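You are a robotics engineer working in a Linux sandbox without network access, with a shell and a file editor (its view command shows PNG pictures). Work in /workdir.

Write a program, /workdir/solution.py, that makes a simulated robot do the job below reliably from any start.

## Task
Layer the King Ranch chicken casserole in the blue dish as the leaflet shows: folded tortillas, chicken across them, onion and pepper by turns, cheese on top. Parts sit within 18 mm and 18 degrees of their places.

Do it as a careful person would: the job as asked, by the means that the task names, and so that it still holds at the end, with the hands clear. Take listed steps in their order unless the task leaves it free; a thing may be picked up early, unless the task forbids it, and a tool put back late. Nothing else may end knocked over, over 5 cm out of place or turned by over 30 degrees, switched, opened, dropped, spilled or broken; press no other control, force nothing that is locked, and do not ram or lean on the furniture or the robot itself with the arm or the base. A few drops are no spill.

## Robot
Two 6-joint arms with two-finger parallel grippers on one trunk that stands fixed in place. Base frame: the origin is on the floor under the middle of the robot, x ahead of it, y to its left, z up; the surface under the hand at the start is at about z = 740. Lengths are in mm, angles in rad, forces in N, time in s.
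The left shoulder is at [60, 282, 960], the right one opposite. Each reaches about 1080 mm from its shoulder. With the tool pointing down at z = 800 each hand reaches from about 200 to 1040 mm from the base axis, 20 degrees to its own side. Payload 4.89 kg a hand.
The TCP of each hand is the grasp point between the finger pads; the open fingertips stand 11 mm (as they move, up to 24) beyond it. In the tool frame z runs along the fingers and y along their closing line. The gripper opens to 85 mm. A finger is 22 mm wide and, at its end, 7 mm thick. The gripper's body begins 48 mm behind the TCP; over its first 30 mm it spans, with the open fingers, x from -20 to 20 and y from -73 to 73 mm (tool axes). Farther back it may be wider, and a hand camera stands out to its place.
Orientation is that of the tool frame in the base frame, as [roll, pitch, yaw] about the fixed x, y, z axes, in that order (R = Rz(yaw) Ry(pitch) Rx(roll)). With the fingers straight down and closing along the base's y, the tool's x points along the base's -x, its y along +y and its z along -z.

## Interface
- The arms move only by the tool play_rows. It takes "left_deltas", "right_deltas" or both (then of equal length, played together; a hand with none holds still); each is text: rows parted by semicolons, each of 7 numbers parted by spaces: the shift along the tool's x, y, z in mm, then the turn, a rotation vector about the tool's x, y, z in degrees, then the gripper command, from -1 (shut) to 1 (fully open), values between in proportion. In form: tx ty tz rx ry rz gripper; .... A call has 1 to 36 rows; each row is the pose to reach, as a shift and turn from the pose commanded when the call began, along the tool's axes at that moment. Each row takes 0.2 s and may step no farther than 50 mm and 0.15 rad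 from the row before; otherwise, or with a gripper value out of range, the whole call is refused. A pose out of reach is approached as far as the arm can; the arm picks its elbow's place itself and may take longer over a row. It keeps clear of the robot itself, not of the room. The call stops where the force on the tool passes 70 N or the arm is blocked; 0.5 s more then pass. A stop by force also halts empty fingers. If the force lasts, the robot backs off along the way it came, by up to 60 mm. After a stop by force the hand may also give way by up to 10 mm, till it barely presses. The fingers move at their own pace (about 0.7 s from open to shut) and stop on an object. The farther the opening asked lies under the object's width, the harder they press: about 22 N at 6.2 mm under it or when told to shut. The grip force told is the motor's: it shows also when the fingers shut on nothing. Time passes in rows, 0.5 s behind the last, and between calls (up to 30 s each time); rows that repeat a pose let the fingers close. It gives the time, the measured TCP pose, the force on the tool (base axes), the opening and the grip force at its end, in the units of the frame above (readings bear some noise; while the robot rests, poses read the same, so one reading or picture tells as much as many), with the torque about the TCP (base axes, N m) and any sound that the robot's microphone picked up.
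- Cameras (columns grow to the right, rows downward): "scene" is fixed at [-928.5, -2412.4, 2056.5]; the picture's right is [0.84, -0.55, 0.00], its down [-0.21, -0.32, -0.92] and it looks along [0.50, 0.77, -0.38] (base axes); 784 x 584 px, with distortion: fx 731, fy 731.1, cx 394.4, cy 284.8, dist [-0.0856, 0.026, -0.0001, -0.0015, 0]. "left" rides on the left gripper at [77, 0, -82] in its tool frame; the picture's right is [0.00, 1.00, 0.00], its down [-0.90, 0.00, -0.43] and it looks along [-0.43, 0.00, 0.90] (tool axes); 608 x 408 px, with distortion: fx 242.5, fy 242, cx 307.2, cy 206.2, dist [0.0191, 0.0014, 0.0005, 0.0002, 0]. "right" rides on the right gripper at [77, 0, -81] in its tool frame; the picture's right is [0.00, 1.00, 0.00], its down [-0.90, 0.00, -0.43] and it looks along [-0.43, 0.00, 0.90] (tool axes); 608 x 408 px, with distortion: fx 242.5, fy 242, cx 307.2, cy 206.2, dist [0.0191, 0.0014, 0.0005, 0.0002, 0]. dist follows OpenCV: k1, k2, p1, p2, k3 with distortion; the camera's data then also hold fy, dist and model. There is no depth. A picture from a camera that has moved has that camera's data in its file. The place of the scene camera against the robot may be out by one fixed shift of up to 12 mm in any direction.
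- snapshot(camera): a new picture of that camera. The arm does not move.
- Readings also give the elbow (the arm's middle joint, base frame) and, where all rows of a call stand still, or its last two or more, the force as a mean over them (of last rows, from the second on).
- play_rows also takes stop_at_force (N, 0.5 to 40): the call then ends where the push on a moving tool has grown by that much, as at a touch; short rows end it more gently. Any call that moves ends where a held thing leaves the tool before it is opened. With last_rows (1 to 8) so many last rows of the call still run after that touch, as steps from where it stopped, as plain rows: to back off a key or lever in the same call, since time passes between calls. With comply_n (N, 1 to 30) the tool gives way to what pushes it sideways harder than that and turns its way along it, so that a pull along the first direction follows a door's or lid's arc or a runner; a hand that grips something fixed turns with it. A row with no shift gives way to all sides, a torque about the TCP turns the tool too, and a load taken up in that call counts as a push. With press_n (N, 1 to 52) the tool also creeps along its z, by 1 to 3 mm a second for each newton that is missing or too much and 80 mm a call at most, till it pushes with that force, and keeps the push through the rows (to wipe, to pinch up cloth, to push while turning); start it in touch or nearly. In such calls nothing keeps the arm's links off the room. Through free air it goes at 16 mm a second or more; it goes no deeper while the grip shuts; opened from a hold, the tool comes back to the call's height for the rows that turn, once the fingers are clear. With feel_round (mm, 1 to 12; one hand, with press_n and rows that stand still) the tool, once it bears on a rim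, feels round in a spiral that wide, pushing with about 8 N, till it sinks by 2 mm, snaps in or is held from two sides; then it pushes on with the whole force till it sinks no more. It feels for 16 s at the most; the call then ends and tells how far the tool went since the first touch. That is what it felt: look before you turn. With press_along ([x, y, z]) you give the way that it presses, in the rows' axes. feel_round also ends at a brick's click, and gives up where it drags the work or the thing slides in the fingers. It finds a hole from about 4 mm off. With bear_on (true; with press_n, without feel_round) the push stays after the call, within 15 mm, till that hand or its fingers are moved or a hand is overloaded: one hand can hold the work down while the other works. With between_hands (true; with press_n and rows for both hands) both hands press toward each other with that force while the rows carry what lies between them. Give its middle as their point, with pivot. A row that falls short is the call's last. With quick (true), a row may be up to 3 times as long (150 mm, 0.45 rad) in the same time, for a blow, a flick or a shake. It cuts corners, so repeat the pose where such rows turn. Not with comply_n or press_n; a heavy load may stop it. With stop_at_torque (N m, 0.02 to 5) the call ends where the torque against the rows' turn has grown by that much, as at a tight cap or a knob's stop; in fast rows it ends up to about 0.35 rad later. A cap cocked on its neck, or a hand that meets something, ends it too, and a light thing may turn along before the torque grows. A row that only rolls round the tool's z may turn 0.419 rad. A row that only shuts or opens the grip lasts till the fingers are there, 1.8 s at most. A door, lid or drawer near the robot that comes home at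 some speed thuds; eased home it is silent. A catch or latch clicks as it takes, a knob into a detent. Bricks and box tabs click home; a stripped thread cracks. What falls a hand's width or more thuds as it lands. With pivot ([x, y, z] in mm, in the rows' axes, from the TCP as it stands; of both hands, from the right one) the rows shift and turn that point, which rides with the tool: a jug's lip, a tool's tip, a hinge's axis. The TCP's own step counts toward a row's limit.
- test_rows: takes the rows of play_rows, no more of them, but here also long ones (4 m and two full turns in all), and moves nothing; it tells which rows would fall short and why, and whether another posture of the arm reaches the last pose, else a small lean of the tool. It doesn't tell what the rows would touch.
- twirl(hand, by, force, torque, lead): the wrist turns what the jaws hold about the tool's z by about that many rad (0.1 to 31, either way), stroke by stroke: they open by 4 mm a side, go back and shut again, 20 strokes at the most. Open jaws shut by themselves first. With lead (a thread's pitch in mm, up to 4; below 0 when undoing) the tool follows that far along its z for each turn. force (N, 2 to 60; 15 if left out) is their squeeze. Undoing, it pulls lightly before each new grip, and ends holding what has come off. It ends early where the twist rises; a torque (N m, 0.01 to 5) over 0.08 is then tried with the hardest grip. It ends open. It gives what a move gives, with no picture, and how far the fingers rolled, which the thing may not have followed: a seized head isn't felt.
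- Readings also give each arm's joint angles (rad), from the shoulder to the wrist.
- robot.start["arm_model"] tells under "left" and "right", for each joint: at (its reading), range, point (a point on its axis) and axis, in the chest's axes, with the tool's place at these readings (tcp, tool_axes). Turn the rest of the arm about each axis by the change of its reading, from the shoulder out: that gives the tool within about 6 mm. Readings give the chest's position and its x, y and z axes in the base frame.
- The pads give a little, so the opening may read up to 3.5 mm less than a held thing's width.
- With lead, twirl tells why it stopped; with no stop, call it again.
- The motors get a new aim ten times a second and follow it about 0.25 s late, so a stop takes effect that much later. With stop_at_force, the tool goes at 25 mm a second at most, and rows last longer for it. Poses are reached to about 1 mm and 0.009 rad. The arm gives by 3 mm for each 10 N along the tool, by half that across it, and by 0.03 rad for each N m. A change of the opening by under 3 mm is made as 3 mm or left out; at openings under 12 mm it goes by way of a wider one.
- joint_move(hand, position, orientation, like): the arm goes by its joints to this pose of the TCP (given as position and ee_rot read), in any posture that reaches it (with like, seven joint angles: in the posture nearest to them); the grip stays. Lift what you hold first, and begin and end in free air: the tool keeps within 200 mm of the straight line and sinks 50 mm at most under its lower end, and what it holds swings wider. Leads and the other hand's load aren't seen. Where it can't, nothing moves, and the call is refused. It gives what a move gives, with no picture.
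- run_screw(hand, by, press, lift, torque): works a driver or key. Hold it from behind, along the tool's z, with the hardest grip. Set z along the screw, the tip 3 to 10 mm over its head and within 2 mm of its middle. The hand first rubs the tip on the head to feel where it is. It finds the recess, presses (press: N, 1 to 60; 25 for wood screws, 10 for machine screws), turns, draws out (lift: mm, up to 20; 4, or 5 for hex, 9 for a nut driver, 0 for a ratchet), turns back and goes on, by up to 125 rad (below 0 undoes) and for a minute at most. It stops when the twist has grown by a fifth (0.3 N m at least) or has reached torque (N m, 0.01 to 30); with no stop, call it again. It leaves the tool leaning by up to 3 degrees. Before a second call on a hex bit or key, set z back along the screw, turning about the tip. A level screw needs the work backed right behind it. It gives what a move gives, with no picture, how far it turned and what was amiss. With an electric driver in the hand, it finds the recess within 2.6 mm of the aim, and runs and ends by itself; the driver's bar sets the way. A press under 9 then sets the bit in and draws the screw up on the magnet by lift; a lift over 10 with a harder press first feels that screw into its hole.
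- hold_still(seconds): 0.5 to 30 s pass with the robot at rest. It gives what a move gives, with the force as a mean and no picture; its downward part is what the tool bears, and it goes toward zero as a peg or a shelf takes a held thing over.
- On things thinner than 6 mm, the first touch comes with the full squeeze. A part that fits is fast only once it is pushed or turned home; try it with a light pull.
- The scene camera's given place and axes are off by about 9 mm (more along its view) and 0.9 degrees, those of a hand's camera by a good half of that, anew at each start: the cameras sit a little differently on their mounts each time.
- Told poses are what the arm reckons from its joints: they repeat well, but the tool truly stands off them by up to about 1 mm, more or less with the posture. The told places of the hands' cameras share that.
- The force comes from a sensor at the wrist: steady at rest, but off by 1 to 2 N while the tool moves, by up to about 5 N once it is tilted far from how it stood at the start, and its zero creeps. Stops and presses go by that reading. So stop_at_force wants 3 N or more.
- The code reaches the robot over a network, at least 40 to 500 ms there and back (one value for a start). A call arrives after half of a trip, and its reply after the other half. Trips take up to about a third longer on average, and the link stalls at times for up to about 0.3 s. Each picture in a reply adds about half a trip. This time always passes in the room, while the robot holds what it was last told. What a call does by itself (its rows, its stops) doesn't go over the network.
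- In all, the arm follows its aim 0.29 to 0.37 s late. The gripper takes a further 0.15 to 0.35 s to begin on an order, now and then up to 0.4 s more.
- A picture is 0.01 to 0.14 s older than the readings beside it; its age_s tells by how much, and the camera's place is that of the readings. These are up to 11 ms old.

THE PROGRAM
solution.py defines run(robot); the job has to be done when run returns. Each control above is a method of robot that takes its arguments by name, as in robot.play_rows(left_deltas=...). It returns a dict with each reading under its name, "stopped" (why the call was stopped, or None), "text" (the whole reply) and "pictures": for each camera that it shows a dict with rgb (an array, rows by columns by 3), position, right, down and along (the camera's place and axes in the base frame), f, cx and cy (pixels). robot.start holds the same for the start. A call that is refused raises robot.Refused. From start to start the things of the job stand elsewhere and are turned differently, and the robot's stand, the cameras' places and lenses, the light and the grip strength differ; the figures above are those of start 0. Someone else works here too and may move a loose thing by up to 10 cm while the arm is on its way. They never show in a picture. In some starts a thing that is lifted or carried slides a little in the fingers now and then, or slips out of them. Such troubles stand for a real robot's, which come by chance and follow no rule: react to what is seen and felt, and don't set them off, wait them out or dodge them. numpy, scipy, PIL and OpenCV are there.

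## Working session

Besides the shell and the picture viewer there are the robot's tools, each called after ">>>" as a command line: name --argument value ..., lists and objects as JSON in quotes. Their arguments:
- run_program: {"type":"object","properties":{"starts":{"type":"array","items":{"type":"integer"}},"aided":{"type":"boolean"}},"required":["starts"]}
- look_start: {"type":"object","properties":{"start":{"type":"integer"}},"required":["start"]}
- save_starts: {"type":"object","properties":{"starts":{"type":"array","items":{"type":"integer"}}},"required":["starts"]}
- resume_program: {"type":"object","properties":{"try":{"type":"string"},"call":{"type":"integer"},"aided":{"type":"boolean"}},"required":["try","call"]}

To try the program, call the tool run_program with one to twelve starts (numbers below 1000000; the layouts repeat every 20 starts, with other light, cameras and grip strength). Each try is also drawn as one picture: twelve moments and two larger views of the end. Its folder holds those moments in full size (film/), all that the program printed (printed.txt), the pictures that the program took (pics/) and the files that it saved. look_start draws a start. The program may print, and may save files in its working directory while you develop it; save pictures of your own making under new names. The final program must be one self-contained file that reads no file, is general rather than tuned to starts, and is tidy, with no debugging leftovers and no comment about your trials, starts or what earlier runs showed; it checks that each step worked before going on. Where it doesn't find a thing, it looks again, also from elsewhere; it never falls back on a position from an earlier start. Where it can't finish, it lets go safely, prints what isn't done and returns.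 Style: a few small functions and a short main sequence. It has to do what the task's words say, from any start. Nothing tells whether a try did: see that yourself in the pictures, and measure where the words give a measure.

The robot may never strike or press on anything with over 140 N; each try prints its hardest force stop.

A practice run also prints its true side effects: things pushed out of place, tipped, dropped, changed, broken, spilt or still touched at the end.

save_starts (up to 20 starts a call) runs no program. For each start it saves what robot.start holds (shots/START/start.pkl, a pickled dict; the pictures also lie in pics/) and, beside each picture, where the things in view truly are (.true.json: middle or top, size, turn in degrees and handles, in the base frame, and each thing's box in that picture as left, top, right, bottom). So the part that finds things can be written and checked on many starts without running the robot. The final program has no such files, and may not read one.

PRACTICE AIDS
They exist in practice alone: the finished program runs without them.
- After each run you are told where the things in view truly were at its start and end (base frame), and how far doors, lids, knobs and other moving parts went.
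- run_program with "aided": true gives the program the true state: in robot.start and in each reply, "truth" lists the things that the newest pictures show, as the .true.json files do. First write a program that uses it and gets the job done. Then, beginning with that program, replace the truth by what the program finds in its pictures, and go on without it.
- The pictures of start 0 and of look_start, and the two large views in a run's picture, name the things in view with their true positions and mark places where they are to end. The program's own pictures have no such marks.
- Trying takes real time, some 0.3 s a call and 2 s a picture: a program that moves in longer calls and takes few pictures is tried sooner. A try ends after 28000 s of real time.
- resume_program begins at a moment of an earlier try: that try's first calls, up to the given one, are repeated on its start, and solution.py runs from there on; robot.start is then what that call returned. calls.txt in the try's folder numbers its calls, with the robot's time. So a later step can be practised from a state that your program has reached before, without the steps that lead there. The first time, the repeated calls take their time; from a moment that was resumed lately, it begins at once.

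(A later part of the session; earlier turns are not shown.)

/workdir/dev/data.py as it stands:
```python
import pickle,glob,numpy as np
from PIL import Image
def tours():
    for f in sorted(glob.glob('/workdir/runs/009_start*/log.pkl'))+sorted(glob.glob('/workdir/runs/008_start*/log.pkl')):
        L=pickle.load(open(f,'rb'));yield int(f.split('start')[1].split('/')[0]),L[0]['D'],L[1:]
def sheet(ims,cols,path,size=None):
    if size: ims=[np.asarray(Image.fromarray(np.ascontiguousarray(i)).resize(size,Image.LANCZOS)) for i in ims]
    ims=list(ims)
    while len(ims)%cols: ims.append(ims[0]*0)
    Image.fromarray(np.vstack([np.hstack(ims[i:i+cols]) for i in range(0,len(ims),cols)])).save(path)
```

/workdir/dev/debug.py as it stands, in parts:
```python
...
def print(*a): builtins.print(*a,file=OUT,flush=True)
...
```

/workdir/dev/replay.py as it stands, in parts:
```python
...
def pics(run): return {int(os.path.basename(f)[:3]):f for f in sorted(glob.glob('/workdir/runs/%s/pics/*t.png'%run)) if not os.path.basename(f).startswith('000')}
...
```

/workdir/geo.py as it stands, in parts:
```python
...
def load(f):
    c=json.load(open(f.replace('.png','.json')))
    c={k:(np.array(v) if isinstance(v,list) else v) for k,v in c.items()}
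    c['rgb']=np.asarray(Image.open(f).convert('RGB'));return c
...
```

```bash
cd /workdir; sed -n 860,1263p solution.py
```

```text
    places, pitches, options = shape.seats, (0, 15, -15, 30, -30, 45, -45), []
    if upright:
        pitches, on_edge, length = pitches[:5], pose(roll=-90 * upright), round(2 * shape.extent[0])
        places = [(pose(seat[:3, 3]) @ on_edge, shape.height, 0.3 * poorness + 0.4 * (12 - upright * seat[1, 3]))
                  for seat, _, poorness in places]
        places += [(pose((0, 12 * upright, aside)) @ on_edge @ pose(yaw=90), length, 4 + abs(aside) / 3)
                   for aside in (0, 4, -4, 8, -8) if length < WIDE - 6]
    for (seat, width, poorness), pitch, roll, shallow, (spare, narrowness), flip in product(
            places, pitches, (0, 4, -4, 8, -8, 12, -12, 17, -17, 24, -24), (-3, -1.5, *range(9)),
            ((14, 0), (9, 1.5), (6, 4)), (0, 180)):
        depth, step = shape.height / 2 - 2.5 - shallow, width / 2 * np.sin(np.radians(abs(roll)))
        if shallow + step < shape.height - 5:
            cost = poorness + 0.12 * abs(pitch) + 0.2 * abs(roll) + weakness(shallow + step) + weakness(shallow - step)
            options.append((cost + narrowness, seat, width, pitch, roll, depth, min(width + spare, WIDE), flip,
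                            shallow + step > shape.height / 2 - 2))
    return sorted(options, key=lambda option: option[0])


def plan_grasp(arm, part, obstacles, goals=(), budget=BUDGET):
    """The best way to take a part; with goals, the best from which it can also be laid at one of them."""
    best, releases, near = Grasp(budget, *[None] * 6), {}, around(part.pose, obstacles)
    upright = np.sign(part.pose[2, 1]) * standing(part)
    for cost, seat, width, pitch, roll, depth, opening, flip, weak in grasp_options(part.shape, upright):
        if cost >= best.cost:
            break
        into_seat = pose(yaw=flip) @ DOWN @ pose((0, 0, depth - fingertip(width)))
        tool = part.pose @ seat @ pose(pitch=pitch, roll=roll) @ into_seat
        tips = carry(tool, hand(width)[:18])
        if gap(tips, near).min() < 0.4 or not arm.reaches(tool):
            continue
        points = np.vstack([carry(tool, hand(opening)), tips])
        cost += 0.06 * tilt(tool) + tightness(points, near)
        way = [-tool[:3, 2] * back for back in (12, 25, 40)] + [(0, 0, up) for up in (12, 25, 45)]
        if cost >= best.cost or not arm.gets_to(tool) or any(gap(points + step, near).min() < 0.4 for step in way):
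            continue
        held = Solid(part.shape, np.linalg.inv(seat @ pose(pitch=pitch) @ into_seat))
        for goal in goals:
            key = id(seat), pitch, flip, round(depth / 2), id(goal)
            if key not in releases:
                releases[key] = plan_release(arm, held, width, goal, obstacles, best.cost - cost)
            if releases[key] and cost + releases[key].cost < best.cost:
                best = Grasp(cost + releases[key].cost, tool, width, opening, weak, held, goal)
        if not goals:
            best = Grasp(cost, tool, width, opening, weak, held, None)
    return best if best.held else None


def plan_press(arm, part, way, obstacles):
    """The pose in which the shut fingers, set on top of the part, can draw it that way; None if there is none."""
    top = carry(part.pose, part.shape.seats[0][0][:3, 3]) + (0, 0, part.shape.height / 2)
    bearing, steps = heading(top - arm.base), np.linspace(0, way, 8)[:, None]
    for lean, turn in product((0, 15, 30), (0, 180, 90, -90)):
        tool = (pose(top, bearing, -lean) @ pose(yaw=heading(part.pose[:3, 0]) - bearing + turn) @ DOWN
                @ pose((0, 0, -fingertip(0) - lean / 7)))
        if (arm.gets_to(tool) and arm.gets_to(pose(way) @ tool)
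                and gap(carry(tool, hand(0)) + steps, obstacles).min() > 2):
            return tool
    return None


def plan_drag(arm, part, place, obstacles):
    """For a part that is hard to take: the fingers' pose on it and the way to draw it to its place, or else clear."""
    near, hull = around(part.pose, obstacles), part.hull() + (0, 0, 4)
    home, level = (place.centre - part.centre) * (1, 1, 0), pose(place.centre, heading(part.pose[:3, 0]))
    if 8 < np.linalg.norm(home) < NEARLY and miss(Solid(part.shape, level), place) < TOLERANCE:
        return plan_press(arm, part, home, near), home
    best, least, touching = (None, None), 20, min(gap(hull, near).min(), 1) - 1
    for length, direction in product((25, 45, 70), range(0, 360, 30)):
        way = pose(yaw=direction)[:3, 0] * length
        tool = plan_press(arm, part, way, near)
        if tool is not None and gap(hull + np.linspace(0, way, 8)[:, None], near).min() > touching:
            grasp = plan_grasp(arm, Solid(part.shape, pose(way) @ part.pose), obstacles, budget=least - length / 20)
            if grasp and not grasp.weak:
                best, least = (tool, way), grasp.cost + length / 20
    return best


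# ---------------------------------------------------------------- the work

CLOSE = ((-35, 60, 195, 0), (-35, -60, 195, 0), (-105, 0, 195, 0))
HIGH = ((-70, 0, 330, 0),)
SLANT = ((-150, 0, 280, 0),)
ROUND_DISH = ((-50, 0, 310, 0), (-75, -35, 350, 80), (-75, 35, 350, -80))
INTO_DISH = ((-50, 55, 245, 0), (-50, -55, 245, 0))
BOARD_TO_WALL = 630


class Kitchen:
    """The robot's arms and what is known of the things on the table.

    fixed holds the furniture, the leaflet and the finished layers, parts all that is still loose or
    in the layer at hand, places that layer's places, and mishaps the spots where a try went wrong.
    """

    def __init__(self, robot):
        self.arms = Arm(robot, "right"), Arm(robot, "left")
        self.busy, self.searches = self.arms[1], 0
        self.dish, self.fixed, self.parts, self.places, self.mishaps = None, [], [], [], []

    def use(self, arm):
        """Make room for this arm."""
        if arm is not self.busy:
            self.busy.travel(self.busy.rest)
        self.busy = arm
        return arm

    def find_dish(self):
        for x, y in product((630, 430, 830), (40, -260, 300)):
            for view in self.use(self.arms[y > 100]).look((x, y, TABLE), ((-85, 0, 420, 0),)):
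                for _, guess in scan(view, [DISH], (250, -600, RIM), (1100, 700, RIM))[:3]:
                    dish, sure = fit(Solid(DISH, guess.pose @ pose((0, 0, -DISH.height / 2))), [view], [],
                                     (30, 30, 10, 1, 1, 10), (20, 14, 9, 6, 4))
                    if sure > 0.5:
                        return pose((*dish.centre[:2], RIM - DISH.height), wrap(2 * heading(dish.pose[:3, 0])) / 2)
        raise Stuck("the blue dish was not found")

    def sweep(self, arm, xs, ys):
        """Views from high over the arm's side of the table."""
        return [view for x in xs for y in (ys if x == xs[0] else ys[::-1])
                for view in self.use(arm).look(carry(self.dish, np.array([x, arm.sign * y, 8.0])), HIGH)]

    def true_up(self, arm):
        """Calibrate the arm's camera on the dish, which the first arm thereby places; gives the views taken."""
        views = []
        for stations in (ROUND_DISH, INTO_DISH, HIGH):
            views += self.use(arm).look(self.dish[:3, 3], stations) + self.sweep(arm, (190, -40), (0, 300))
            dish, correction, sure = calibrate(views, self.dish)
            if sure > 0.7:
                break
        else:
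            raise Stuck(f"the {arm.side} camera does not show the dish clearly")
        if not self.fixed:
            self.dish, self.fixed = dish, furniture(dish)
        arm.correction, arm.bias = correction, dish[:3, 3] - self.dish[:3, 3]
        arm.pose[:3, 3] -= arm.bias
        for view in views:
            view.pose = pose(-arm.bias) @ view.told @ correction
        colours = (view.colour(self.fixed[1]) for view in views)
        arm.cast[:] = next((colour for colour in colours if colour is not None), 0)
        return views

    def get_ready(self):
        """Find the dish, true up both cameras on it, and find the leaflet and the parts."""
        self.dish = self.find_dish()
        self.arms[1].wall = self.dish[1, 3] + BOARD_TO_WALL
        views = [view for arm in self.arms for view in self.true_up(arm)]
        self.fixed.append(find_leaflet(views, self.dish))
        self.note(views, self.dish[:3, 3], 700)

    def note(self, views, middle, radius, inside=False, astray=False, favour=0):
        """Bring the parts round a point, inside the dish or outside it, up to date; gives those seen.

        astray also looks for parts that stand on edge, lean on the dish or lie on others, its rim or its handles.
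        favour lowers the bar for the foods of the layer at hand.
        """
        def box(shapes, near, far, side, floor, hidden=(), roll=0):
            low = np.maximum(middle[:2] - radius, self.dish[:2, 3] - (near, side))
            high = np.minimum(middle[:2] + radius, self.dish[:2, 3] + (far, side))
            return shapes, np.r_[low, floor + SCAN_HEIGHT], high, hidden, roll

        def gone(old):
            missed = old in known and any(Edges(view, old, 3, self.fixed[:4] + found).share > 0.8 for view in views)
            displaced = any(overlap(old, part) or part.gap(old.hull()).min() < -3 for part in found)
            return missed or displaced and (old in known or not self.in_dish(old))

        at_hand = [food for food in FOODS if food in [place.shape for place in self.places]]
        to_come = [food for food in FOODS if food not in [solid.shape for solid in self.fixed]]
        if inside:
            wall, floor = self.fixed[1], self.places[0].hull()[:, 2].min()
            boxes = [box(at_hand, 115, 115, 165, floor)]
        else:
            wall, floor = self.fixed[0], self.dish[2, 3]
            boxes = [box(to_come, 330, 420, 620, floor, [self.fixed[0], self.fixed[5]])]
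        hints = [hint for food in at_hand if astray or favour
                 for level in {floor, min(floor, self.dish[2, 3] + 22)} for hint in scan_wall(views, food, wall, level)]
        if astray:
            boxes += [box(at_hand, 220, 220, 270, self.dish[2, 3] + height, roll=roll)
                      for height, roll in ((35, 0), (70, 0), (20, 90), (50, 90))]
        known = [old for old in self.parts
                 if self.in_dish(old) == inside and (inside or np.all(np.abs(old.centre - middle) < radius - 50))]
        likely = known + [place for place in self.places if inside and place not in self.placed()]
        found = [part for part in find(views, boxes, likely, hints, self.fixed, dict.fromkeys(at_hand, favour))
                 if self.in_dish(part) == inside]
        found = [part for part in found if supported(part, self.fixed, self.parts + found)]
        self.parts = [old for old in self.parts if not gone(old)] + found
        return found

    def in_dish(self, part):
        return self.fixed[1].plan_gap(part.centre) < 15

    def placed(self):
        """The filled places of the layer at hand, each with its part."""
        return {place: part for place, part in product(self.places, self.parts)
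                if miss(part, place) < TOLERANCE + min(self.tries(part), 3)}

    def obstacles(self, without=None):
        return self.fixed + [part for part in self.parts if part is not without]

    def follow_dish(self, arm):
        """Find the dish anew after it has been shifted, and shift what belongs to it likewise."""
        rough = self.find_dish()
        wall, sure = fit_dish(rough, self.use(arm).look(rough[:3, 3], ROUND_DISH))
        if sure > 0.5:
            shift = wall.pose @ np.linalg.inv(self.fixed[0].pose)
            for solid in self.fixed[:4] + self.fixed[6:] + self.places + list(filter(self.in_dish, self.parts)):
                solid.pose = shift @ solid.pose
            self.dish = shift @ self.dish

    def inspect(self, arm, astray=False, favour=0):
        """See how the dish stands and how the layer lies in it; where a part is missing, look from more sides."""
        stations = INTO_DISH + astray * (SLANT + HIGH)
        views = self.use(arm).look(self.dish[:3, 3], stations)
        wall, sure = fit_dish(self.dish, views)
        if sure < 0.55 or miss(wall, self.fixed[0]) > 2.5:
            self.follow_dish(arm)
            views = arm.look(self.dish[:3, 3], stations)
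        middle, count = self.dish[:3, 3], len(self.parts)
        self.note(views, middle, 280, inside=True, astray=astray, favour=favour)
        if astray:
            self.note(views, middle, 280, astray=True, favour=favour)
        elif len(self.parts) < count:
            self.inspect(arm, astray=True)

    def look_round(self, arm, point):
        """Look for a part that has been moved, dropped or dragged near a point."""
        spot = np.r_[point[:2], self.dish[2, 3]]
        if self.fixed[1].plan_gap(spot) > -30:
            self.note(arm.look(spot + (0, 0, 50), CLOSE[:2] + HIGH), spot, 260, astray=True)
        if self.fixed[1].plan_gap(spot) < 30:
            self.inspect(arm, astray=True)

    def search(self):
        """Look over the dish and the whole table afresh, from other places and with a more open mind each time."""
        favour = 0.05 * min(self.searches, 2)
        self.inspect(self.busy, astray=True, favour=favour)
        xs, ys = ((200, -100), (40, 330)) if self.searches % 2 else ((260, 60, -160), (140, 430))
        for arm in sorted(self.arms, key=lambda arm: arm is not self.busy):
            self.note(self.sweep(arm, xs, ys), self.dish[:3, 3], 700, favour=favour + 0.05)
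        self.searches += 1

    def examine(self, arm, part):
        """The part as it is seen from close by; None if it is no longer there."""
        views = self.use(arm).look(part.centre, CLOSE)
        found = [new for new in self.note(views, part.centre, 190, self.in_dish(part)) if new.shape is part.shape
                 and np.linalg.norm(new.centre - part.centre) < 35 and new not in self.placed().values()]
        if not found:
            self.parts = [old for old in self.parts if old is not part]
            self.mishaps.append(part.centre)
            self.look_round(arm, part.centre)
        return found[0] if found else None

    def tries(self, part):
        return sum(np.linalg.norm(part.centre - spot) < 20 for spot in self.mishaps)

    def arms_for(self, part):
        """The arms that may work on a part, that of its own side first."""
        side = part.centre[1] - self.dish[1, 3]
        return [arm for arm in self.arms[::-1 if side > 0 else 1] if arm.sign * side > -150]

    def plan(self, parts, place):
        """The best (part, arm, grasp) for a place; failing that, one by which to lay a part down better.

        What stands on edge, or lies astray in the dish and may hide another part, goes to the board first.
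        """
        pairs = [(part, arm) for part in parts for arm in self.arms_for(part)]
        for goals in (turns(place), ()):
            best, least = None, np.inf
            for part, arm in pairs:
                extra = 3 * (arm is not self.busy) + 8 * self.tries(part)
                aims = goals
                if goals and (standing(part) or self.in_dish(part)):
                    aims = self.spare_places(part, place)[:16]
                grasp = plan_grasp(arm, part, self.obstacles(part), aims, min(BUDGET, least - extra))
                if grasp:
                    best, least = (part, arm, grasp), grasp.cost + extra
            if best:
                return best
        return None

    def drag(self, part, place):
        """Draw a part home or into the open, with the shut fingers lightly on it; False if there is no way to."""
        for arm in self.arms_for(part):
            tool, way = plan_drag(arm, part, place, self.obstacles(part))
            if tool is not None:
                self.use(arm).asked = 0
                if arm.travel(pose((0, 0, 25)) @ tool):
                    arm.ease(pose((0, 0, -8)) @ tool, step=1)
                    arm.play([arm.pose] * 4 + line(arm.pose, pose(way) @ arm.pose, 3),
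                             press_n=4, press_along=list(-arm.pose[2, :3]))
                    arm.travel(arm.raised(arm.pose))
                self.mishaps.append(part.centre)
                part.pose = pose(way) @ part.pose
                self.look_round(arm, part.centre)
                return True
        return False

    def pick(self, arm, part, grasp):
        """Take the part, if it is still where it was, and lift it; False if that did not work."""
        above, leeway = grasp.tool @ pose((0, 0, -40)), self.tries(part)
        self.use(arm).asked = grasp.opening
        if not arm.travel(above):
            return False
        seen, sure = fit(part, [arm.snapshot()], self.fixed[:1], (10, 10, 1, 1, 1, 10))
        if sure < 0.65 - 0.2 * leeway or miss(seen, part) > 5 + 3 * leeway:
            return False
        if arm.ease(grasp.tool @ pose((0, 0, 1.5 * min(leeway, 3)))) < 4.5 + 2.5 * leeway:
            arm.grip(grasp.width - part.shape.pinch)
            if not arm.holds(3):
                arm.grip(arm.asked - 3)
        if not arm.holds():
            arm.let_go(grasp.opening)
            return False
        self.parts.remove(part)
        arm.load = Solid(part.shape, np.linalg.inv(arm.pose) @ grasp.tool @ grasp.held.pose)
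        arm.play(line(arm.pose, pose((0, 0, 25)) @ arm.pose, 9))
        return True

    def spare_places(self, part, place):
        """Free places on the board, the best first, each with the part turned as for its place or any other way."""
        height = (BOARD.height + part.shape.height) / 2
        spots = carry(self.fixed[4].pose, np.array(list(product(range(-130, 140, 10), range(-340, 350, 10), [height]))))
        things = np.vstack([solid.hull() for solid in self.obstacles() if solid.shape is not BOARD])
        room = cKDTree(things[:, :2]).query(spots[:, :2])[0] * (self.fixed[1].plan_gap(spots) > 0)
        worth = np.minimum(room, part.shape.extent[0] + 35) - 0.05 * np.linalg.norm(spots - part.centre, axis=1)
        return [pose(spot, heading(place.pose[:3, 0]) + turn) for spot in spots[np.argsort(-worth)[:60:12]]
                for turn in (0, 180, 45, -45, 90, -90, 135, -135)]

    def put(self, arm, width, goal):
        """Lay the load at the goal, feeling for the ground in case it has slid down; the part as laid, or None."""
        release = plan_release(arm, arm.load, width, goal, self.obstacles())
        if not (release and arm.travel(arm.raised(release.tool)) and arm.holds()):
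            return None
        if arm.ease(release.tool) > 10 or not arm.holds():
            return None
        arm.let_go(round(width) + LET_GO)
        return Solid(release.part.shape, pose((*(release.part.centre - goal[:3, 3])[:2], 0)) @ goal)

    def deliver(self, arm, part, grasp, place):
        """Lay the load at its place, else on the board for a new grasp, and see where it has ended."""
        goals = [] if grasp.goal is None else [grasp.goal]
        for goal in goals + self.spare_places(part, place):
            if not arm.holds():
                break
            laid = self.put(arm, grasp.width, goal)
            if laid:
                self.parts.append(laid)
                self.inspect(arm, astray=not self.in_dish(laid))
                return
        arm.set_down()
        self.look_round(arm, arm.pose[:3, 3])

    def bring(self, place, spare):
        """One try at bringing one of the spare parts to its place."""
        part = min(spare, key=self.tries)
        part, arm, _ = self.plan(spare, place) or (part, self.arms_for(part)[0], None)
        part = self.examine(arm, part)
        if not part:
            return
        _, arm, grasp = self.plan([part], place) or (None, None, None)
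        tries = self.tries(part)
        doubtful = not grasp or tries % 2 == 0 and (tries > 0 or grasp.weak)
        if not (doubtful and self.drag(part, place)) and grasp and self.pick(arm, part, grasp):
            self.deliver(arm, part, grasp, place)
        self.mishaps.append(part.centre)

    def lay(self, height, layer):
        """Fill the places of one layer, seeing first to what is lost or has gone astray in the dish."""
        self.places = [Solid(shape, self.dish @ pose((x, y, height + shape.height / 2), yaw))
                       for shape, x, y, yaw in layer]
        for _ in range(len(layer) + 16):
            placed = self.placed()
            empty = [place for place in self.places if place not in placed]
            loose = [part for part in self.parts if part not in placed.values()]
            if not empty:
                self.fixed, self.parts, self.searches = self.fixed + list(placed.values()), loose, 0
                return
            wanted = [part for part in loose if part.shape in [place.shape for place in empty]]
            strays = [part for part in wanted if self.in_dish(part) and self.tries(part) < 5]
            if strays:
                empty.sort(key=lambda place: (place.shape is not strays[0].shape, min(miss(strays[0], place), NEARLY)))
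            place = empty[0]
            spare = strays[:1] or [part for part in wanted if part.shape is place.shape]
            if spare and (sum(self.tries(part) < 3 for part in wanted) >= len(empty) or self.searches >= 2):
                self.bring(place, spare)
            else:
                self.search()
        raise Stuck(f"no {place.shape.name} could be brought to its place")

    def clear_hands(self):
        self.busy.set_down()
        self.busy.travel(self.busy.rest)


def run(robot):
    kitchen, layers = Kitchen(robot), list(RECIPE)
    try:
        kitchen.get_ready()
        while layers:
            kitchen.lay(*layers[0])
            layers.pop(0)
    except (Stuck, robot.Refused) as trouble:
        left = dict.fromkeys(shape.name for _, layer in layers for shape, *_ in layer)
        print(f"Not finished: {trouble}. Still to be laid: {', '.join(left)}.")
    kitchen.clear_hands()
```

```bash
cd /workdir/dev; cat replay.py kit.py lib.py debug.py; ls ../runs | tail -30; ls ../runs/046_start202 ../runs/046_start202/pics | head -80
```

```text
from kit import *
import json,glob
MOUNT=np.eye(4);MOUNT[:3,3]=(77,0,-81.5);MOUNT[:3,:3]=Rotation.from_matrix(np.c_[(0,1,0),(-.903,0,-.429),(-.429,0,.903)]).as_matrix()
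def loadpic(f):
    j=json.load(open(f[:-4]+'.json'));j['rgb']=np.array(Image.open(f).convert('RGB'));return j
def pv(f,corr=np.eye(4),cast=np.zeros(2),bias=0,w=85):
    j=loadpic(f);T=pose(np.subtract(j['position'],bias));T[:3,:3]=Rotation.from_matrix(np.c_[j['right'],j['down'],j['along']]).as_matrix()
    return View(j,T@np.linalg.inv(MOUNT),w,corr,cast,bias)
def pics(run): return {int(os.path.basename(f)[:3]):f for f in sorted(glob.glob('/workdir/runs/%s/pics/*t.png'%run)) if not os.path.basename(f).startswith('000')}
def setup(run,D):
    P=pics(run);ks=sorted(P);out={};dish=None
    for side in('right','left'):
        k=[n for n in ks[1:16] if side in P[n]][:7]
        V=[pv(P[n]) for n in k];d,corr,sure=calibrate(V,pose(D))
        if dish is None: dish=d
        bias=d[:3,3]-dish[:3,3];V=[pv(P[n],corr,np.zeros(2),bias) for n in k]
        cast=next(c for c in (v.colour(furniture(dish)[1]) for v in V) if c is not None)
        out[side]=corr,cast,bias
    return P,dish,lambda n,w=85:pv(P[n],*out['left' if 'left' in P[n] else 'right'],w=w)
import sys,time
from lib import *
from PIL import Image
class R: start={'chest position':[0,0,960],**{s+k:v for s in('left','right') for k,v in (('_position',np.zeros(3)),('_ee_rot',np.zeros(3)),('_gripper_width',85),('_gripper_force',0))}}
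def kit(l):
    K=Kitchen(R);K.dish=l['dish'];K.fixed=furniture(K.dish)+[Solid(LEAFLET,l['leaflet'])]+des(l['done']);K.parts=des(l['parts']);K.arms[1].wall=K.dish[1,3]+630
    h,layer=RECIPE[{0:0,4:1,8:2,13:3,16:3}[len(l['done'])]];K.places=[Solid(shape,K.dish@pose((x,y,h+shape.height/2),yaw)) for shape,x,y,yaw in layer];return K
def ready_views(L):
    l=[x for x in L if x['tag']!='get_ready'][0];G=[x for x in L if x['tag']=='get_ready'][1:]
    last={s:[x for x in L if x['side']==s and x['tag']!='get_ready'] for s in('left','right')}
    V=[]
    for x in G:
        if not last[x['side']]: continue
        z=last[x['side']][0];V.append(View(gp(x['pic']),pose(-z['bias'])@x['T'],min(x['w'],85),z['corr'],z['cast'],z['bias']))
    return V,l['dish'],l
import glob,os
for _f in sorted(glob.glob('/workdir/dev/p[0-9]_*.py')): exec(compile(open(_f).read(),_f,'exec'))
from data import *
def mk(l,corr=(np.eye(4),0)):
    T=l['T'] if 'T' in l else np.vstack([np.c_[l['R'],l['p']],[0,0,0,1]])
    return View(l['pic'],T,l['w'],*corr)
def draw(view,solids,z=1,col=(0,255,0),dim=True):
    im=view.picture['rgb'].astype(np.float32)
    im=np.clip(im*min(2,200/np.percentile(im,97)),0,255).astype(np.uint8)
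    if dim: im[view.clear==0]=im[view.clear==0]*0.7+np.array([0,0,60])
    im=cv2.resize(im,None,fx=z,fy=z,interpolation=cv2.INTER_CUBIC)
    for s in solids:
        m,_=view.silhouette(s.shape,s.pose)
        for c in cv2.findContours(m,cv2.RETR_EXTERNAL,cv2.CHAIN_APPROX_NONE)[0]:
            for p in c[::3,0]: cv2.circle(im,(int((p[0]+.5)*z),int((p[1]+.5)*z)),max(0,z-1),col,-1)
    return im[::-1,::-1].copy()
KIND={'folded tortilla':TORTILLA,'chicken piece':CHICKEN,'half onion slice':ONION,'green pepper strip':GREEN_PEPPER,'red pepper strip':RED_PEPPER,'cheese slice':CHEESE}
NAME={v:k for k,v in KIND.items()}
def tsolid(t):
    sh=KIND[t['name']]
    return Solid(sh,pose(t['centre'],t['yaw']+(90 if sh not in(CHICKEN,CHEESE) else 0)))
def alltruth(L):
    seen={}
    for l in L:
        for t in l['truth']:
            if t['name'] in KIND: seen.setdefault((t['name'],tuple(np.round(np.array(t['centre'])/1))),t)
    return list(seen.values())
np.set_printoptions(precision=1,suppress=True,linewidth=200)
def closeups():
    C=pickle.load(open('/workdir/dev/corr.pkl','rb'))
    for s,D,L in tours():
        F=furniture(pose(D-[0,0,8]));G={}
        for l in L:
            if l['tag'][0]=='close': G.setdefault((l['side'],l['tag'][1],tuple(l['tag'][2])),[]).append(l)
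        for (side,name,c),ls in G.items():
            ts=[t for t in ls[0]['truth'] if t['name']==name]
            if not ts: continue
            t=min(ts,key=lambda t:np.linalg.norm(np.subtract(t['centre'],c)))
            if np.linalg.norm(np.subtract(t['centre'],c))>5: continue
            yield s,side,t,[mk(l,C[s,side]) for l in ls],F
def crop(v,solids,centre,r=75,z=3,dim=False):
    im=draw(v,[],z,dim=dim)[::-1,::-1].copy()
    for so in solids:
        m,px=v.silhouette(so.shape,so.pose)
        for c in cv2.findContours(m,cv2.RETR_EXTERNAL,cv2.CHAIN_APPROX_NONE)[0]:
            for p in c[::3,0]: cv2.circle(im,(int((p[0]+.5)*z),int((p[1]+.5)*z)),1,(0,255,255),-1)
    u,w=(v.project(np.array(centre,float))*z).astype(int);R=r*z
    im=np.pad(im,((R,R),(R,R),(0,0)));u=np.clip(u,0,608*z);w=np.clip(w,0,408*z)
    return im[w:w+2*R,u:u+2*R][::-1,::-1].copy()
GAIN=float(os.environ.get('GAIN',1))
def gp(p): return p if GAIN==1 else dict(p,rgb=np.clip(p['rgb']*GAIN,0,255).astype(np.uint8))
def mv(l):
    return View(gp(l['pic']),l['T'],min(l['w'],85),l['corr'],l['cast'],l['bias'])
FN={f.name:f for f in FOODS}
def des(ps): return [Solid(FN[n],p) for n,p in ps]
def runlog(name): return pickle.load(open('/workdir/runs/%s/log.pkl'%name,'rb'))


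# ---- development harness
import pickle, time, traceback, io
from PIL import Image
import builtins
OUT=open('log.txt','w')
def print(*a): builtins.print(*a,file=OUT,flush=True)
LOG=[];STATE={'tag':'','truth':None,'t':0}
np.set_printoptions(precision=1,suppress=True,linewidth=200)
KIND={'folded tortilla':TORTILLA,'chicken piece':CHICKEN,'half onion slice':ONION,'green pepper strip':GREEN_PEPPER,'red pepper strip':RED_PEPPER,'cheese slice':CHEESE}
def P(so): return None if so is None else '%s@%s y%.0f t%.0f'%(so.shape.name,so.centre-STATE.get('D',0),heading(so.pose[:3,0]),tilt(so.pose))
def ser(parts): return [(p.shape.name,p.pose.copy()) for p in parts]
class Proxy:
    def __init__(s,r): s.r=r;s.start=r.start;s.Refused=r.Refused;s.n=0
    def play_rows(s,**k):
        o=s.r.play_rows(**k);s.n+=1;STATE['t']=o['time_s'];STATE['n']=s.n
        side='left' if 'left_deltas' in k else 'right'
        if o['stopped']: print('   STOP',s.n,STATE['tag'],o['stopped'][:70],o[side+'_position'],o[side+'_wrist_force'],o[side+'_gripper_width'],o[side+'_gripper_force'])
        return o
    def snapshot(s,**k):
        o=s.r.snapshot(**k);s.n+=1;STATE['truth']=o.get('truth');return o
def wrapm(cls,name,after):
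    f=getattr(cls,name)
    def g(self,*a,**k):
        old=STATE['tag']
        if cls is Kitchen: STATE['tag']=name
        t0=time.process_time()
        try: r=f(self,*a,**k)
        finally: STATE['tag']=old
        STATE['cpu']=time.process_time()-t0
        after(self,r,*a,**k);return r
    setattr(cls,name,g)
def snap(arm,v):
    if arm.load and STATE['truth']:
        so=Solid(arm.load.shape,arm.pose@arm.load.pose);T=[t for t in STATE['truth'] if KIND.get(t['name']) is so.shape]
        if T:
            t=min(T,key=lambda t:np.linalg.norm(so.centre-t['centre']));e=(t['centre']-so.centre)@arm.pose[:3,:3]
            print('   inhand err',e,'yaw %.0f'%wrap(2*(t['yaw']+(0 if so.shape in(CHICKEN,CHEESE) else 90)-heading(so.pose[:3,0]))).__mul__(.5),'tilt',t['tilt'],'%.0f'%tilt(so.pose),'SLID' if np.linalg.norm(e)>4 else '')
    K=STATE['K'];pic=dict(v.picture)
    LOG.append(dict(tag=STATE['tag'],n=STATE.get('n'),side=arm.side,pic=pic,T=arm.pose.copy(),w=arm.opening,corr=arm.correction,cast=arm.cast.copy(),bias=arm.bias,truth=STATE['truth'],dish=K.dish,
        load=arm.load and ser([arm.load])[0],parts=ser(K.parts),done=ser(K.fixed[6:]),leaflet=K.fixed[5].pose if len(K.fixed)>5 else None))
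def terr(so):
    T=[t for t in STATE['truth'] or [] if KIND.get(t['name']) is so.shape]
    if not T: return ''
    t=min(T,key=lambda t:np.linalg.norm(so.centre-t['centre']));return 'err %s tilt %s'%(so.centre-t['centre'],t['tilt'])
def ready(K,r):
    STATE['D']=K.dish[:3,3]*(1,1,0);print('dish',untwist(K.dish),'bias',K.arms[1].bias,'leaflet',K.fixed[5].centre,'parts',len(K.parts),[sum(p.shape is f for p in K.parts) for f in FOODS],'cpu %.0f'%STATE['cpu'])
wrapm(Arm,'snapshot',snap)
wrapm(Arm,'grip',lambda a,r,w:print('   grip %.1f -> %.1f %.1fN'%(w,a.opening,a.squeeze)))
wrapm(Arm,'ease',lambda a,r,g,**k:r>1.5 and print('   ease short %.1f'%r))
wrapm(Arm,'travel',lambda a,r,g:r or print('   TRAVEL failed',a.side,g[:3,3],a.pose[:3,3]))
wrapm(Kitchen,'get_ready',ready)
wrapm(Kitchen,'plan',lambda K,r,parts,place:print('  plan',len(parts),P(place),'->',r and '%s cost %.1f open %d tilt %.0f held %s %s'%(r[1].side,r[2].cost,r[2].opening,tilt(r[2].tool),r[2].held.centre,'REGRASP' if r[2].goal is None else ''),'cpu %.0f'%STATE['cpu']))
wrapm(Kitchen,'examine',lambda K,r,arm,part:print('#%d t=%.0f examine'%(STATE['n'],STATE['t']),P(r) if r else 'GONE '+P(part),r and '%.2f'%r.sure,r and terr(r)))
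wrapm(Kitchen,'pick',lambda K,r,*a:print('  pick',r,'last %.2f %.1f'%getattr(K,'last',(0,0))))
wrapm(Kitchen,'put',lambda K,r,*a:print('  put',P(r)))
wrapm(Kitchen,'drag',lambda K,r,p,pl:print('  DRAG',r,P(p),'cpu %.0f'%STATE['cpu']))
wrapm(Kitchen,'deliver',lambda K,r,*a:None)
wrapm(Kitchen,'note',lambda K,r,*a,**k:k.get('astray') and print('  ASTRAY',k.get('inside'),[P(p)+' %.2f '%p.sure+terr(p) for p in r if p.shape in [q.shape for q in K.places]],'cpu %.0f'%STATE['cpu']))
_ch=choose
def choose(fitted,e):
    for s,p in fitted: p.sure=s
    return _ch(fitted,e)
_fit=fit
def fit(so,*a):
    r=_fit(so,*a)
    if STATE['tag']=='pick': STATE['K'].last=r[1],miss(r[0],so)
    return r
wrapm(Kitchen,'search',lambda K,r,*a:print('  SEARCH',[sum(p.shape is f for p in K.parts) for f in FOODS]))
def insp(K,r,*a,**k):
    print('  seen',' | '.join('%s %d %d %d y%.0f t%.0f'%(p.shape.name[:3],*np.rint(p.centre-STATE['D']),heading(p.pose[:3,0]),tilt(p.pose)) for p in K.parts if K.in_dish(p)))
    T=[t for t in STATE['truth'] or [] if t['name'] in KIND and np.all(np.abs(np.array(t['centre'])-STATE['D'])[:2]<(95,145))]
    if T and K.parts:
        T=[t for t in T if KIND[t['name']] in [p.shape for p in K.parts if K.in_dish(p)]]
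        print('  truth',' | '.join('%s %d %d %d y%d t%d'%(t['name'][:3],*np.rint(np.array(t['centre'])-STATE['D']),t['yaw'],t['tilt']) for t in T))
wrapm(Kitchen,'inspect',insp)
wrapm(Kitchen,'__init__',lambda K,r,robot:STATE.update(K=K))
_run=run
def run(robot):
    try: _run(Proxy(robot))
    except Exception: print(traceback.format_exc())
    K=STATE['K']
    try:
        K.use(K.busy).look(K.dish[:3,3],HIGH);K.clear_hands()
        T=[t for t in STATE['truth'] or [] if t['name'] in KIND];bad=[];worst=0
        for h,layer in RECIPE:
            for sh,x,y,yaw in layer:
                pl=K.dish@pose((x,y,h+sh.height/2),yaw);c=[t for t in T if KIND[t['name']] is sh]
                if not c: bad.append(sh.name);continue
                t=min(c,key=lambda t:np.linalg.norm(pl[:3,3]-t['centre']));d=np.linalg.norm(pl[:3,3]-t['centre'])
                a=wrap(t['yaw']+90);a=wrap(2*a)/2 if sh in(CHICKEN,CHEESE) else a
                if max(d,abs(a),t['tilt'])>12: bad.append('%s %.0f %.0f %.0f'%(sh.name,d,a,t['tilt']))
                worst=max(worst,d,abs(a),t['tilt'])
        print('RESULT worst %.0f'%worst,bad)
    except Exception: print(traceback.format_exc())
    print('END t=%.0f cpu=%.0f'%(STATE['t'],time.process_time()))
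    pickle.dump(LOG,open('log.pkl','wb'))
wrapm(Kitchen,'follow_dish',lambda K,r,*a:(STATE.update(D=K.dish[:3,3]*(1,1,0)),print('  FOLLOW dish False',untwist(K.dish))))
043_start176
043_start177
043_start178
043_start179
044_start169
044_start173
044_start175
044_start179
045_start175
045_start176
045_start180
045_start181
045_start183
045_start184
045_start185
045_start189
045_start191
045_start193
045_start194
045_start196
046_start200
046_start201
046_start202
046_start203
046_start204
046_start205
046_start206
046_start207
046_start208
046_start209
../runs/046_start202:
calls.txt
film
film.png
pics
printed.txt
solution.py

../runs/046_start202/pics:
000_left.json
000_left.png
000_right.json
000_right.png
000_scene.json
000_scene.png
004_right.json
004_right.png
006_right.json
006_right.png
009_right.json
009_right.png
012_right.json
012_right.png
014_right.json
014_right.png
017_right.json
017_right.png
019_right.json
019_right.png
022_right.json
022_right.png
026_left.json
026_left.png
028_left.json
028_left.png
031_left.json
031_left.png
033_left.json
033_left.png
036_left.json
036_left.png
038_left.json
038_left.png
041_left.json
041_left.png
044_left.json
044_left.png
046_left.json
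046_left.png
048_left.json
048_left.png
051_left.json
051_left.png
062_left.json
062_left.png
065_left.json
065_left.png
068_left.json
068_left.png
070_left.json
070_left.png
072_left.json
072_left.png
075_left.json
075_left.png
077_left.json
077_left.png
080_left.json
080_left.png
082_left.json
082_left.png
085_left.json
085_left.png
096_left.json
096_left.png
098_left.json
098_left.png
100_left.json
100_left.png
103_left.json
```

View /workdir/runs/046_start202/film.png

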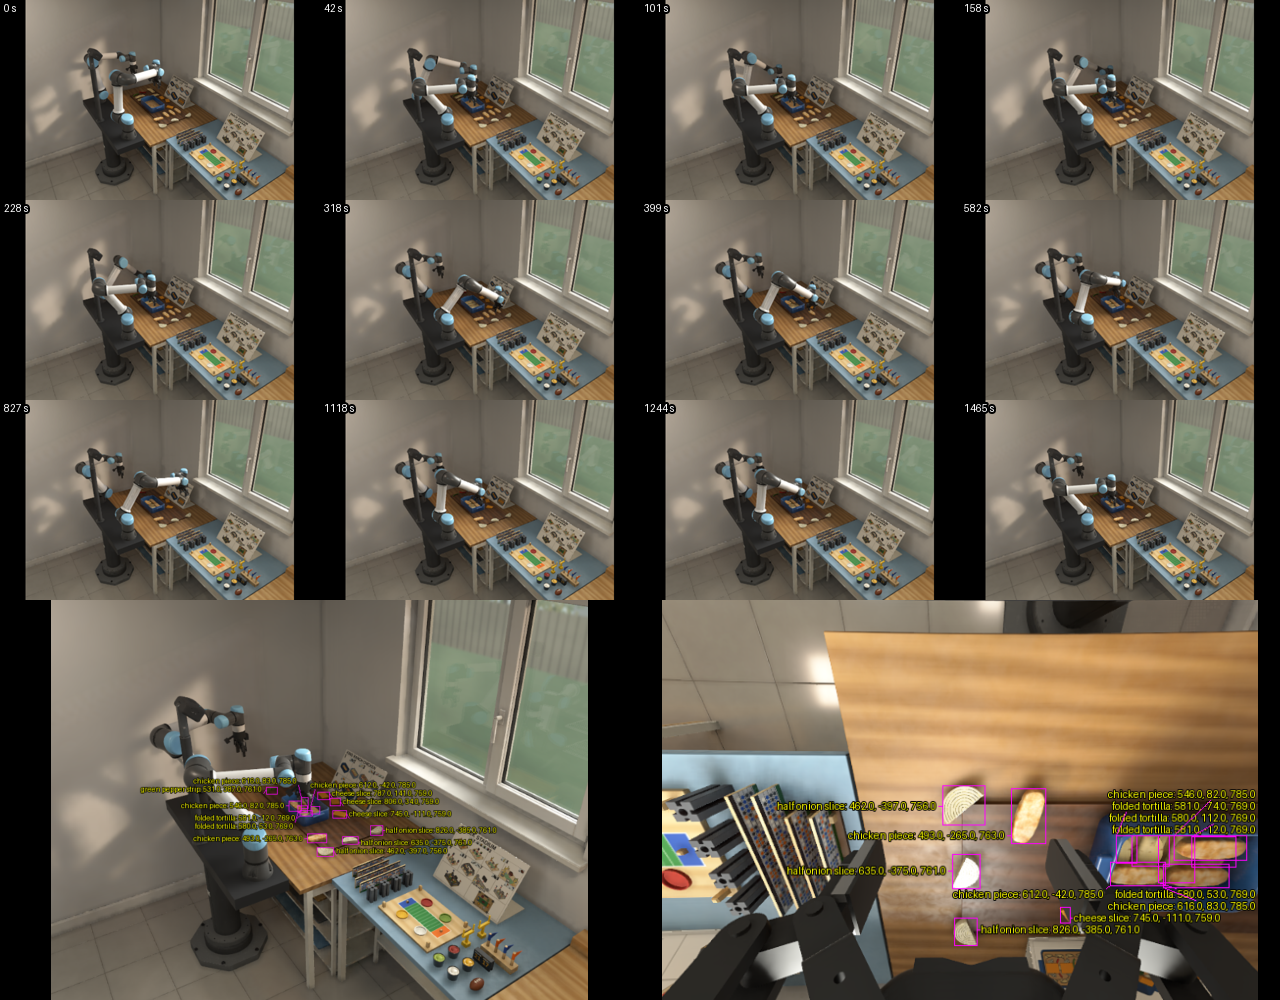

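```bash
cd /workdir/dev; cat > /tmp/r1.py <<'E'
import sys;sys.path.insert(0,'/workdir/dev')
from replay import *
P=pics('046_start202')
for n,f in P.items():
    j=json.load(open(f[:-4]+'.json'));print(n,f[-9:-4],np.round(j['position']),end=' | ')
E
python /tmp/r1.py; cat ../runs/046_start202/printed.txt; cat /tmp/ev.py; cat /tmp/e7.py
```

```text
4 right [ 545.   40. 1159.] | 6 right [ 531.   16. 1064.] | 9 right [ 505.  -18. 1103.] | 12 right [ 507.   52. 1103.] | 14 right [ 701.   16. 1092.] | 17 right [ 701. -285. 1090.] | 19 right [ 470. -282. 1091.] | 22 right [ 472.   17. 1092.] | 26 _left [ 530.   20. 1063.] | 28 _left [ 505.  -15. 1103.] | 31 _left [ 504.   55. 1102.] | 33 _left [ 700.   19. 1091.] | 36 _left [ 699.  320. 1090.] | 38 _left [ 470.  320. 1091.] | 41 _left [ 468.   19. 1090.] | 44 _left [528. 384. 954.] | 46 _left [529. 264. 954.] | 48 _left [458. 323. 953.] | 51 _left [486. 327. 898.] | 62 _left [528.  75. 998.] | 65 _left [528. -33. 998.] | 68 _left [737. 458. 954.] | 70 _left [738. 337. 954.] | 72 _left [667. 398. 953.] | 75 _left [768. 476. 898.] | 77 _left [698. 307. 954.] | 80 _left [698. 186. 955.] | 82 _left [628. 246. 954.] | 85 _left [657. 247. 900.] | 96 _left [528.  76. 998.] | 98 _left [528. -34. 997.] | 100 _left [695. 420. 956.] | 103 _left [694. 299. 954.] | 105 _left [624. 360. 954.] | 107 _left [727. 437. 898.] | 118 _left [529.  76. 998.] | 120 _left [529. -34. 998.] | 123 _left [528. 307. 954.] | 125 _left [528. 185. 953.] | 127 _left [459. 246. 954.] | 129 _left [486. 257. 899.] | 140 _left [530.  76. 998.] | 142 _left [528. -35. 998.] | 145 right [ 736. -177.  958.] | 148 right [ 736. -298.  958.] | 150 right [ 666. -237.  957.] | 152 right [ 771. -315.  899.] | 163 right [531.  73. 999.] | 165 right [531. -37. 998.] | 167 right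 [ 574. -177.  957.] | 169 right [ 575. -297.  958.] | 171 right [ 506. -236.  957.] | 174 right [ 610. -315.  899.] | 184 right [531.  75. 999.] | 186 right [531. -36. 998.] | 188 right [ 655. -178.  956.] | 190 right [ 655. -297.  956.] | 192 right [ 585. -237.  956.] | 195 right [ 691. -315.  899.] | 205 right [531.  73. 999.] | 207 right [530. -36. 998.] | 209 right [ 459. -206.  957.] | 211 right [ 459. -325.  957.] | 213 right [ 389. -267.  957.] | 215 right [ 459. -205.  999.] | 217 right [ 459. -326.  998.] | 220 right [ 424. -265. 1134.] | 222 right [529.  74. 999.] | 224 right [532. -37. 999.] | 226 right [ 431.   18. 1034.] | 228 right [ 511.   18. 1084.] | 231 right [ 771. -120. 1091.] | 233 right [ 769. -412. 1090.] | 235 right [ 570. -410. 1092.] | 237 right [ 571. -121. 1092.] | 239 right [ 351. -412. 1093.] | 241 right [ 352. -120. 1091.] | 245 _left [ 768.  159. 1089.] | 247 _left [ 769.  452. 1090.] | 249 _left [ 568.  451. 1091.] | 251 _left [ 570.  161. 1090.] | 253 _left [ 348.  450. 1090.] | 255 _left [ 349.  160. 1091.] | 259 right [ 458. -206.  958.] | 261 right [ 459. -327.  958.] | 263 right [ 389. -267.  957.] | 265 right [ 458. -207.  999.] | 267 right [ 457. -326.  998.] | 269 right [ 423. -267. 1133.] | 271 right [531.  74. 998.] | 274 right [ 531.  -36. 1000.] | 276 right [ 430.   18. 1032.] | 278 right [ 511.   20. 1084.] | 281 right [ 711.  -21. 1092.] | 283 right [ 710. -311. 1091.] | 285 right [ 411. -310. 1092.] | 287 right [ 410.  -21. 1092.] | 290 _left [ 708.   60. 1090.] | 292 _left [ 709.  351. 1091.] | 294 _left [ 409.  350. 1091.] | 297 _left [ 410.   61. 1090.] | 299 _left [529.  76. 998.] | 301 _left [527. -34. 998.] | 303 _left [ 428.   21. 1032.] | 305 _left [ 509.   22. 1082.] | 308 _left [ 768.  161. 1091.] | 310 _left [ 769.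  452. 1091.] | 312 _left [ 569.  449. 1091.] | 314 _left [ 567.  161. 1091.] | 316 _left [ 348.  450. 1090.] | 318 _left [ 348.  160. 1091.] | 321 right [ 772. -123. 1094.] | 323 right [ 770. -412. 1091.] | 325 right [ 570. -411. 1091.] | 328 right [ 571. -121. 1092.] | 330 right [ 349. -410. 1091.] | 332 right [ 350. -122. 1093.] | 334 right [ 458. -207.  957.] | 336 right [ 458. -326.  957.] | 338 right [ 389. -268.  958.] | 340 right [ 460. -206.  999.] | 342 right [ 458. -327.  999.] | 344 right [ 424. -267. 1134.] | 347 right [ 532.   74. 1000.] | 349 right [530. -37. 998.] | 351 right [ 431.   19. 1033.] | 353 right [ 511.   19. 1083.] | 355 right [ 710.  -22. 1092.] | 358 right [ 711. -311. 1091.] | 360 right [ 410. -310. 1090.] | 362 right [ 410.  -21. 1091.] | 365 _left [ 709.   61. 1091.] | 367 _left [ 709.  351. 1090.] | 369 _left [ 408.  351. 1089.] | 371 _left [ 409.   61. 1090.] | 374 right [ 458. -203.  969.] | 377 right [ 458. -323.  969.] | 379 right [ 388. -263.  969.] | 381 right [ 458. -202.  998.] | 383 right [ 459. -324.  999.] | 385 right [ 423. -262. 1133.] | 387 right [530.  74. 997.] | 389 right [531. -36. 998.] | 391 right [ 431.   19. 1034.] | 393 right [ 510.   18. 1083.] | 396 right [ 770. -122. 1091.] | 398 right [ 770. -411. 1092.] | 400 right [ 571. -411. 1092.] | 402 right [ 572. -122. 1092.] | 404 right [ 350. -410. 1091.] | 406 right [ 351. -122. 1090.] | 409 _left [ 768.  160. 1089.] | 411 _left [ 769.  451. 1090.] | 413 _left [ 569.  451. 1091.] | 415 _left [ 569.  161. 1090.] | 417 _left [ 348.  450. 1091.] | 419 _left [ 350.  161. 1090.] | 423 right [ 461. -206.  958.] | 425 right [ 459. -326.  957.] | 427 right [ 390. -265.  957.] | 429 right [ 460. -205.  998.] | 431 right [ 459. -325.  999.] | 433 right [ 425. -265. 1134.] | 435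 right [532.  73. 998.] | 437 right [531. -36. 999.] | 439 right [ 430.   18. 1034.] | 441 right [ 511.   19. 1084.] | 444 right [ 710.  -21. 1092.] | 446 right [ 711. -312. 1090.] | 448 right [ 410. -312. 1092.] | 450 right [ 411.  -21. 1092.] | 453 _left [ 710.   62. 1091.] | 455 _left [ 708.  351. 1091.] | 457 _left [ 408.  350. 1091.] | 459 _left [ 408.   61. 1092.] | 462 right [ 460. -207.  964.] | 464 right [ 459. -326.  966.] | 466 right [ 390. -267.  966.] | 469 right [ 460. -206.  998.] | 471 right [ 459. -326.  998.] | 473 right [ 424. -266. 1134.] | 475 right [530.  74. 998.] | 477 right [530. -36. 998.] | 479 right [ 431.   18. 1035.] | 481 right [ 512.   19. 1084.] | 483 right [ 771. -120. 1093.] | 485 right [ 771. -411. 1092.] | 488 right [ 571. -413. 1092.] | 490 right [ 571. -122. 1092.] | 492 right [ 352. -411. 1092.] | 494 right [ 349. -121. 1090.] | 497 _left [ 768.  162. 1091.] | 499 _left [ 769.  451. 1090.] | 501 _left [ 569.  451. 1092.] | 503 _left [ 569.  161. 1091.] | 505 _left [ 348.  450. 1091.] | 507 _left [ 350.  160. 1091.] | 510 right [ 459. -205.  957.] | 512 right [ 460. -326.  958.] | 514 right [ 390. -266.  958.] | 517 right [ 460. -205.  998.] | 519 right [ 460. -325.  999.] | 521 right [ 425. -266. 1134.] | 523 right [ 530.   74. 1000.] | 525 right [530. -36. 998.] | 527 right [ 431.   18. 1035.] | 529 right [ 510.   19. 1083.] | 531 right [ 710.  -22. 1091.] | 533 right [ 712. -312. 1092.] | 535 right [ 411. -311. 1091.] | 537 right [ 412.  -21. 1091.] | 541 _left [ 709.   62. 1091.] | 543 _left [ 708.  351. 1090.] | 545 _left [ 409.  350. 1092.] | 547 _left [ 410.   62. 1092.] | 550 right [ 460. -204.  968.] | 552 right [ 460. -325.  967.] | 554 right [ 389. -264.  967.] | 556 right [ 459. -204.  999.] | 558 right [ 459. -326.  998.]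 | 560 right [ 424. -264. 1134.] | 562 right [531.  74. 998.] | 564 right [530. -37. 998.] | 566 right [ 431.   20. 1034.] | 568 right [ 511.   18. 1083.] | 571 right [ 770. -122. 1091.] | 573 right [ 772. -412. 1092.] | 575 right [ 571. -411. 1091.] | 577 right [ 572. -121. 1093.] | 579 right [ 351. -412. 1092.] | 581 right [ 350. -122. 1093.] | 584 _left [ 769.  162. 1090.] | 586 _left [ 768.  450. 1090.] | 588 _left [ 568.  451. 1091.] | 590 _left [ 569.  161. 1090.] | 592 _left [ 347.  451. 1090.] | 594 _left [ 350.  160. 1091.] | Not finished: no chicken could be brought to its place. Still to be laid: chicken, onion, green pepper, red pepper, cheese.
import sys,os;os.environ['OMP_NUM_THREADS']=os.environ['OPENBLAS_NUM_THREADS']='1';sys.path.insert(0,'/workdir/dev')
import lib
from kit import *
cv2.setNumThreads(1)
from multiprocessing import Pool
exec(open(sys.argv[1]).read())
base=View.channel
def gained(l,g):
    if g==1: return mv(l)
    return mv(dict(l,pic=dict(l['pic'],rgb=np.clip(l['pic']['rgb']*g,0,255).astype(np.uint8))))
def one(f):
    D=pickle.load(open(f,'rb'));F=furniture(D['dish'])+[Solid(LEAFLET,D['leaflet'])];out=[]
    for gain in GAINS:
      for tag,G in D['sets']:
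        V=[gained(l,gain) for l in G];T=[]
        for l in G:
            for t in l['truth'] or []:
                if t['name']=='chicken piece' and t['tilt']<40 and F[1].plan_gap(np.array(t['centre'],float))>29 and not any(np.linalg.norm(np.subtract(u['centre'],t['centre']))<5 for u in T): T.append(t)
        if tag!='sweep':
            aim=np.mean([v.pose[:3,3] for v in V],0)+((58,0,-195) if tag=='examine' else (0,0,0))
            if tag=='pick': aim=carry(G[0]['T'],np.array([0,0,50.]))
            T=[t for t in T if np.linalg.norm((aim-t['centre'])[:2])<35][:1]
        else: T=sorted(T,key=lambda t:t['centre'][0]);T=T[:1]+T[-1:]
        for t in T:
            c=np.array(t['centre'],float);table=F[4].plan_gap(c)>-35
            for name,ch in VARIANTS.items():
                View.channel=ch or base
                g=[(s*colour_match(v,x)**.5,x,v) for v in V for s,x in scan(v,[CHICKEN],np.r_[c[:2]-100,763],c[:2]+100,[F[0]]) if np.linalg.norm(x.centre-c)<20] if tag!='pick' else []
                sc=max([x[0] for x in g],default=0);see=[v for v in V if v.shows(c)]
                if not see: continue
                if tag=='pick':
                    if t['tilt']>3: continue
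                    p,sure=fit(Solid(CHICKEN,pose(c,t['yaw'])),V,F[:1],(10,10,1,1,1,10));sc=1
                else:
                    _,x,v=max(g,key=lambda e:e[0]) if g else (0,Solid(CHICKEN,pose(c,t['yaw'])),see[0])
                    sure,p=refine(CHICKEN,postures(x,v.pose[:3,3],F[4]),see,F)
                out.append((name,gain,tag,bool(table),os.path.basename(f)[:-4],float(sc),float(sure),np.linalg.norm((p.centre-c)[:2]),p.centre[2]-c[2],abs(wrap(2*(heading(p.pose[:3,0])-t['yaw']))/2),tilt(p.pose)-t['tilt']))
    return out
with Pool(2) as P: R=sum(P.map(one,sorted(glob.glob('/tmp/ch/*.pkl')),1),[])
pickle.dump(R,open('/tmp/ev.pkl','wb'))
for gain in GAINS:
  for tag in('sweep','examine','pick'):
    for table in(False,True):
        print('--',gain,tag,'edge/table' if table else 'board')
        for name in VARIANTS:
            A=np.array([r[5:] for r in R if r[:4]==(name,gain,tag,table)])
            if len(A): print('%-10s n%3d miss %2d scan min %.2f p10 %.2f | sure min %.2f p10 %.2f | xy p90 %.1f max %.1f z mean %.1f max %.1f yaw %.1f tilt %.1f'%(name,len(A),((A[:,0]<.55)|(A[:,1]<.72)).sum(),A[:,0].min(),np.percentile(A[:,0],10),A[:,1].min(),np.percentile(A[:,1],10),np.percentile(A[:,2],90),A[:,2].max(),A[:,3].mean(),abs(A[:,3]).max(),A[:,4].max(),abs(A[:,5]).max()))
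import sys,os;sys.path.insert(0,'/workdir/dev')
import lib
from kit import *
ims=[]
for name,c in(('045_start175',(492,-264,763)),('045_start176',(455,-362,760))):
    L=runlog(name);V,dish,l=ready_views(L);K=kit(l);K.parts=[];c=np.array(c,float)
    keep={};_c=choose
    def ch(f,e): keep['f']=f;return _c(f,e)
    lib.choose=ch;K.note(V,K.dish[:3,3],700)
    F=sorted([(s,p) for s,p in keep['f'] if np.linalg.norm(p.centre-c)<40],key=lambda e:-e[0]);see=[v for v in V if v.shows(c)]
    print(name,[(p.shape.name,round(s,2),p.centre-c,round(tilt(p.pose))) for s,p in F],len(see))
    p=[p for s,p in F if p.shape is CHICKEN][:1]
    print([(round(fit(p[0],[v],K.fixed[:1],FLAT,(3,))[1],2),v.colour(p[0]),round(float(colour_match(v,p[0])),2)) for v in see])
    ims.append(np.hstack(([crop(v,p,c,r=60,z=2) for v in see]+[np.zeros((240,240,3),np.uint8)]*6)[:6]))
Image.fromarray(np.vstack(ims)).save('/tmp/m.png')
```

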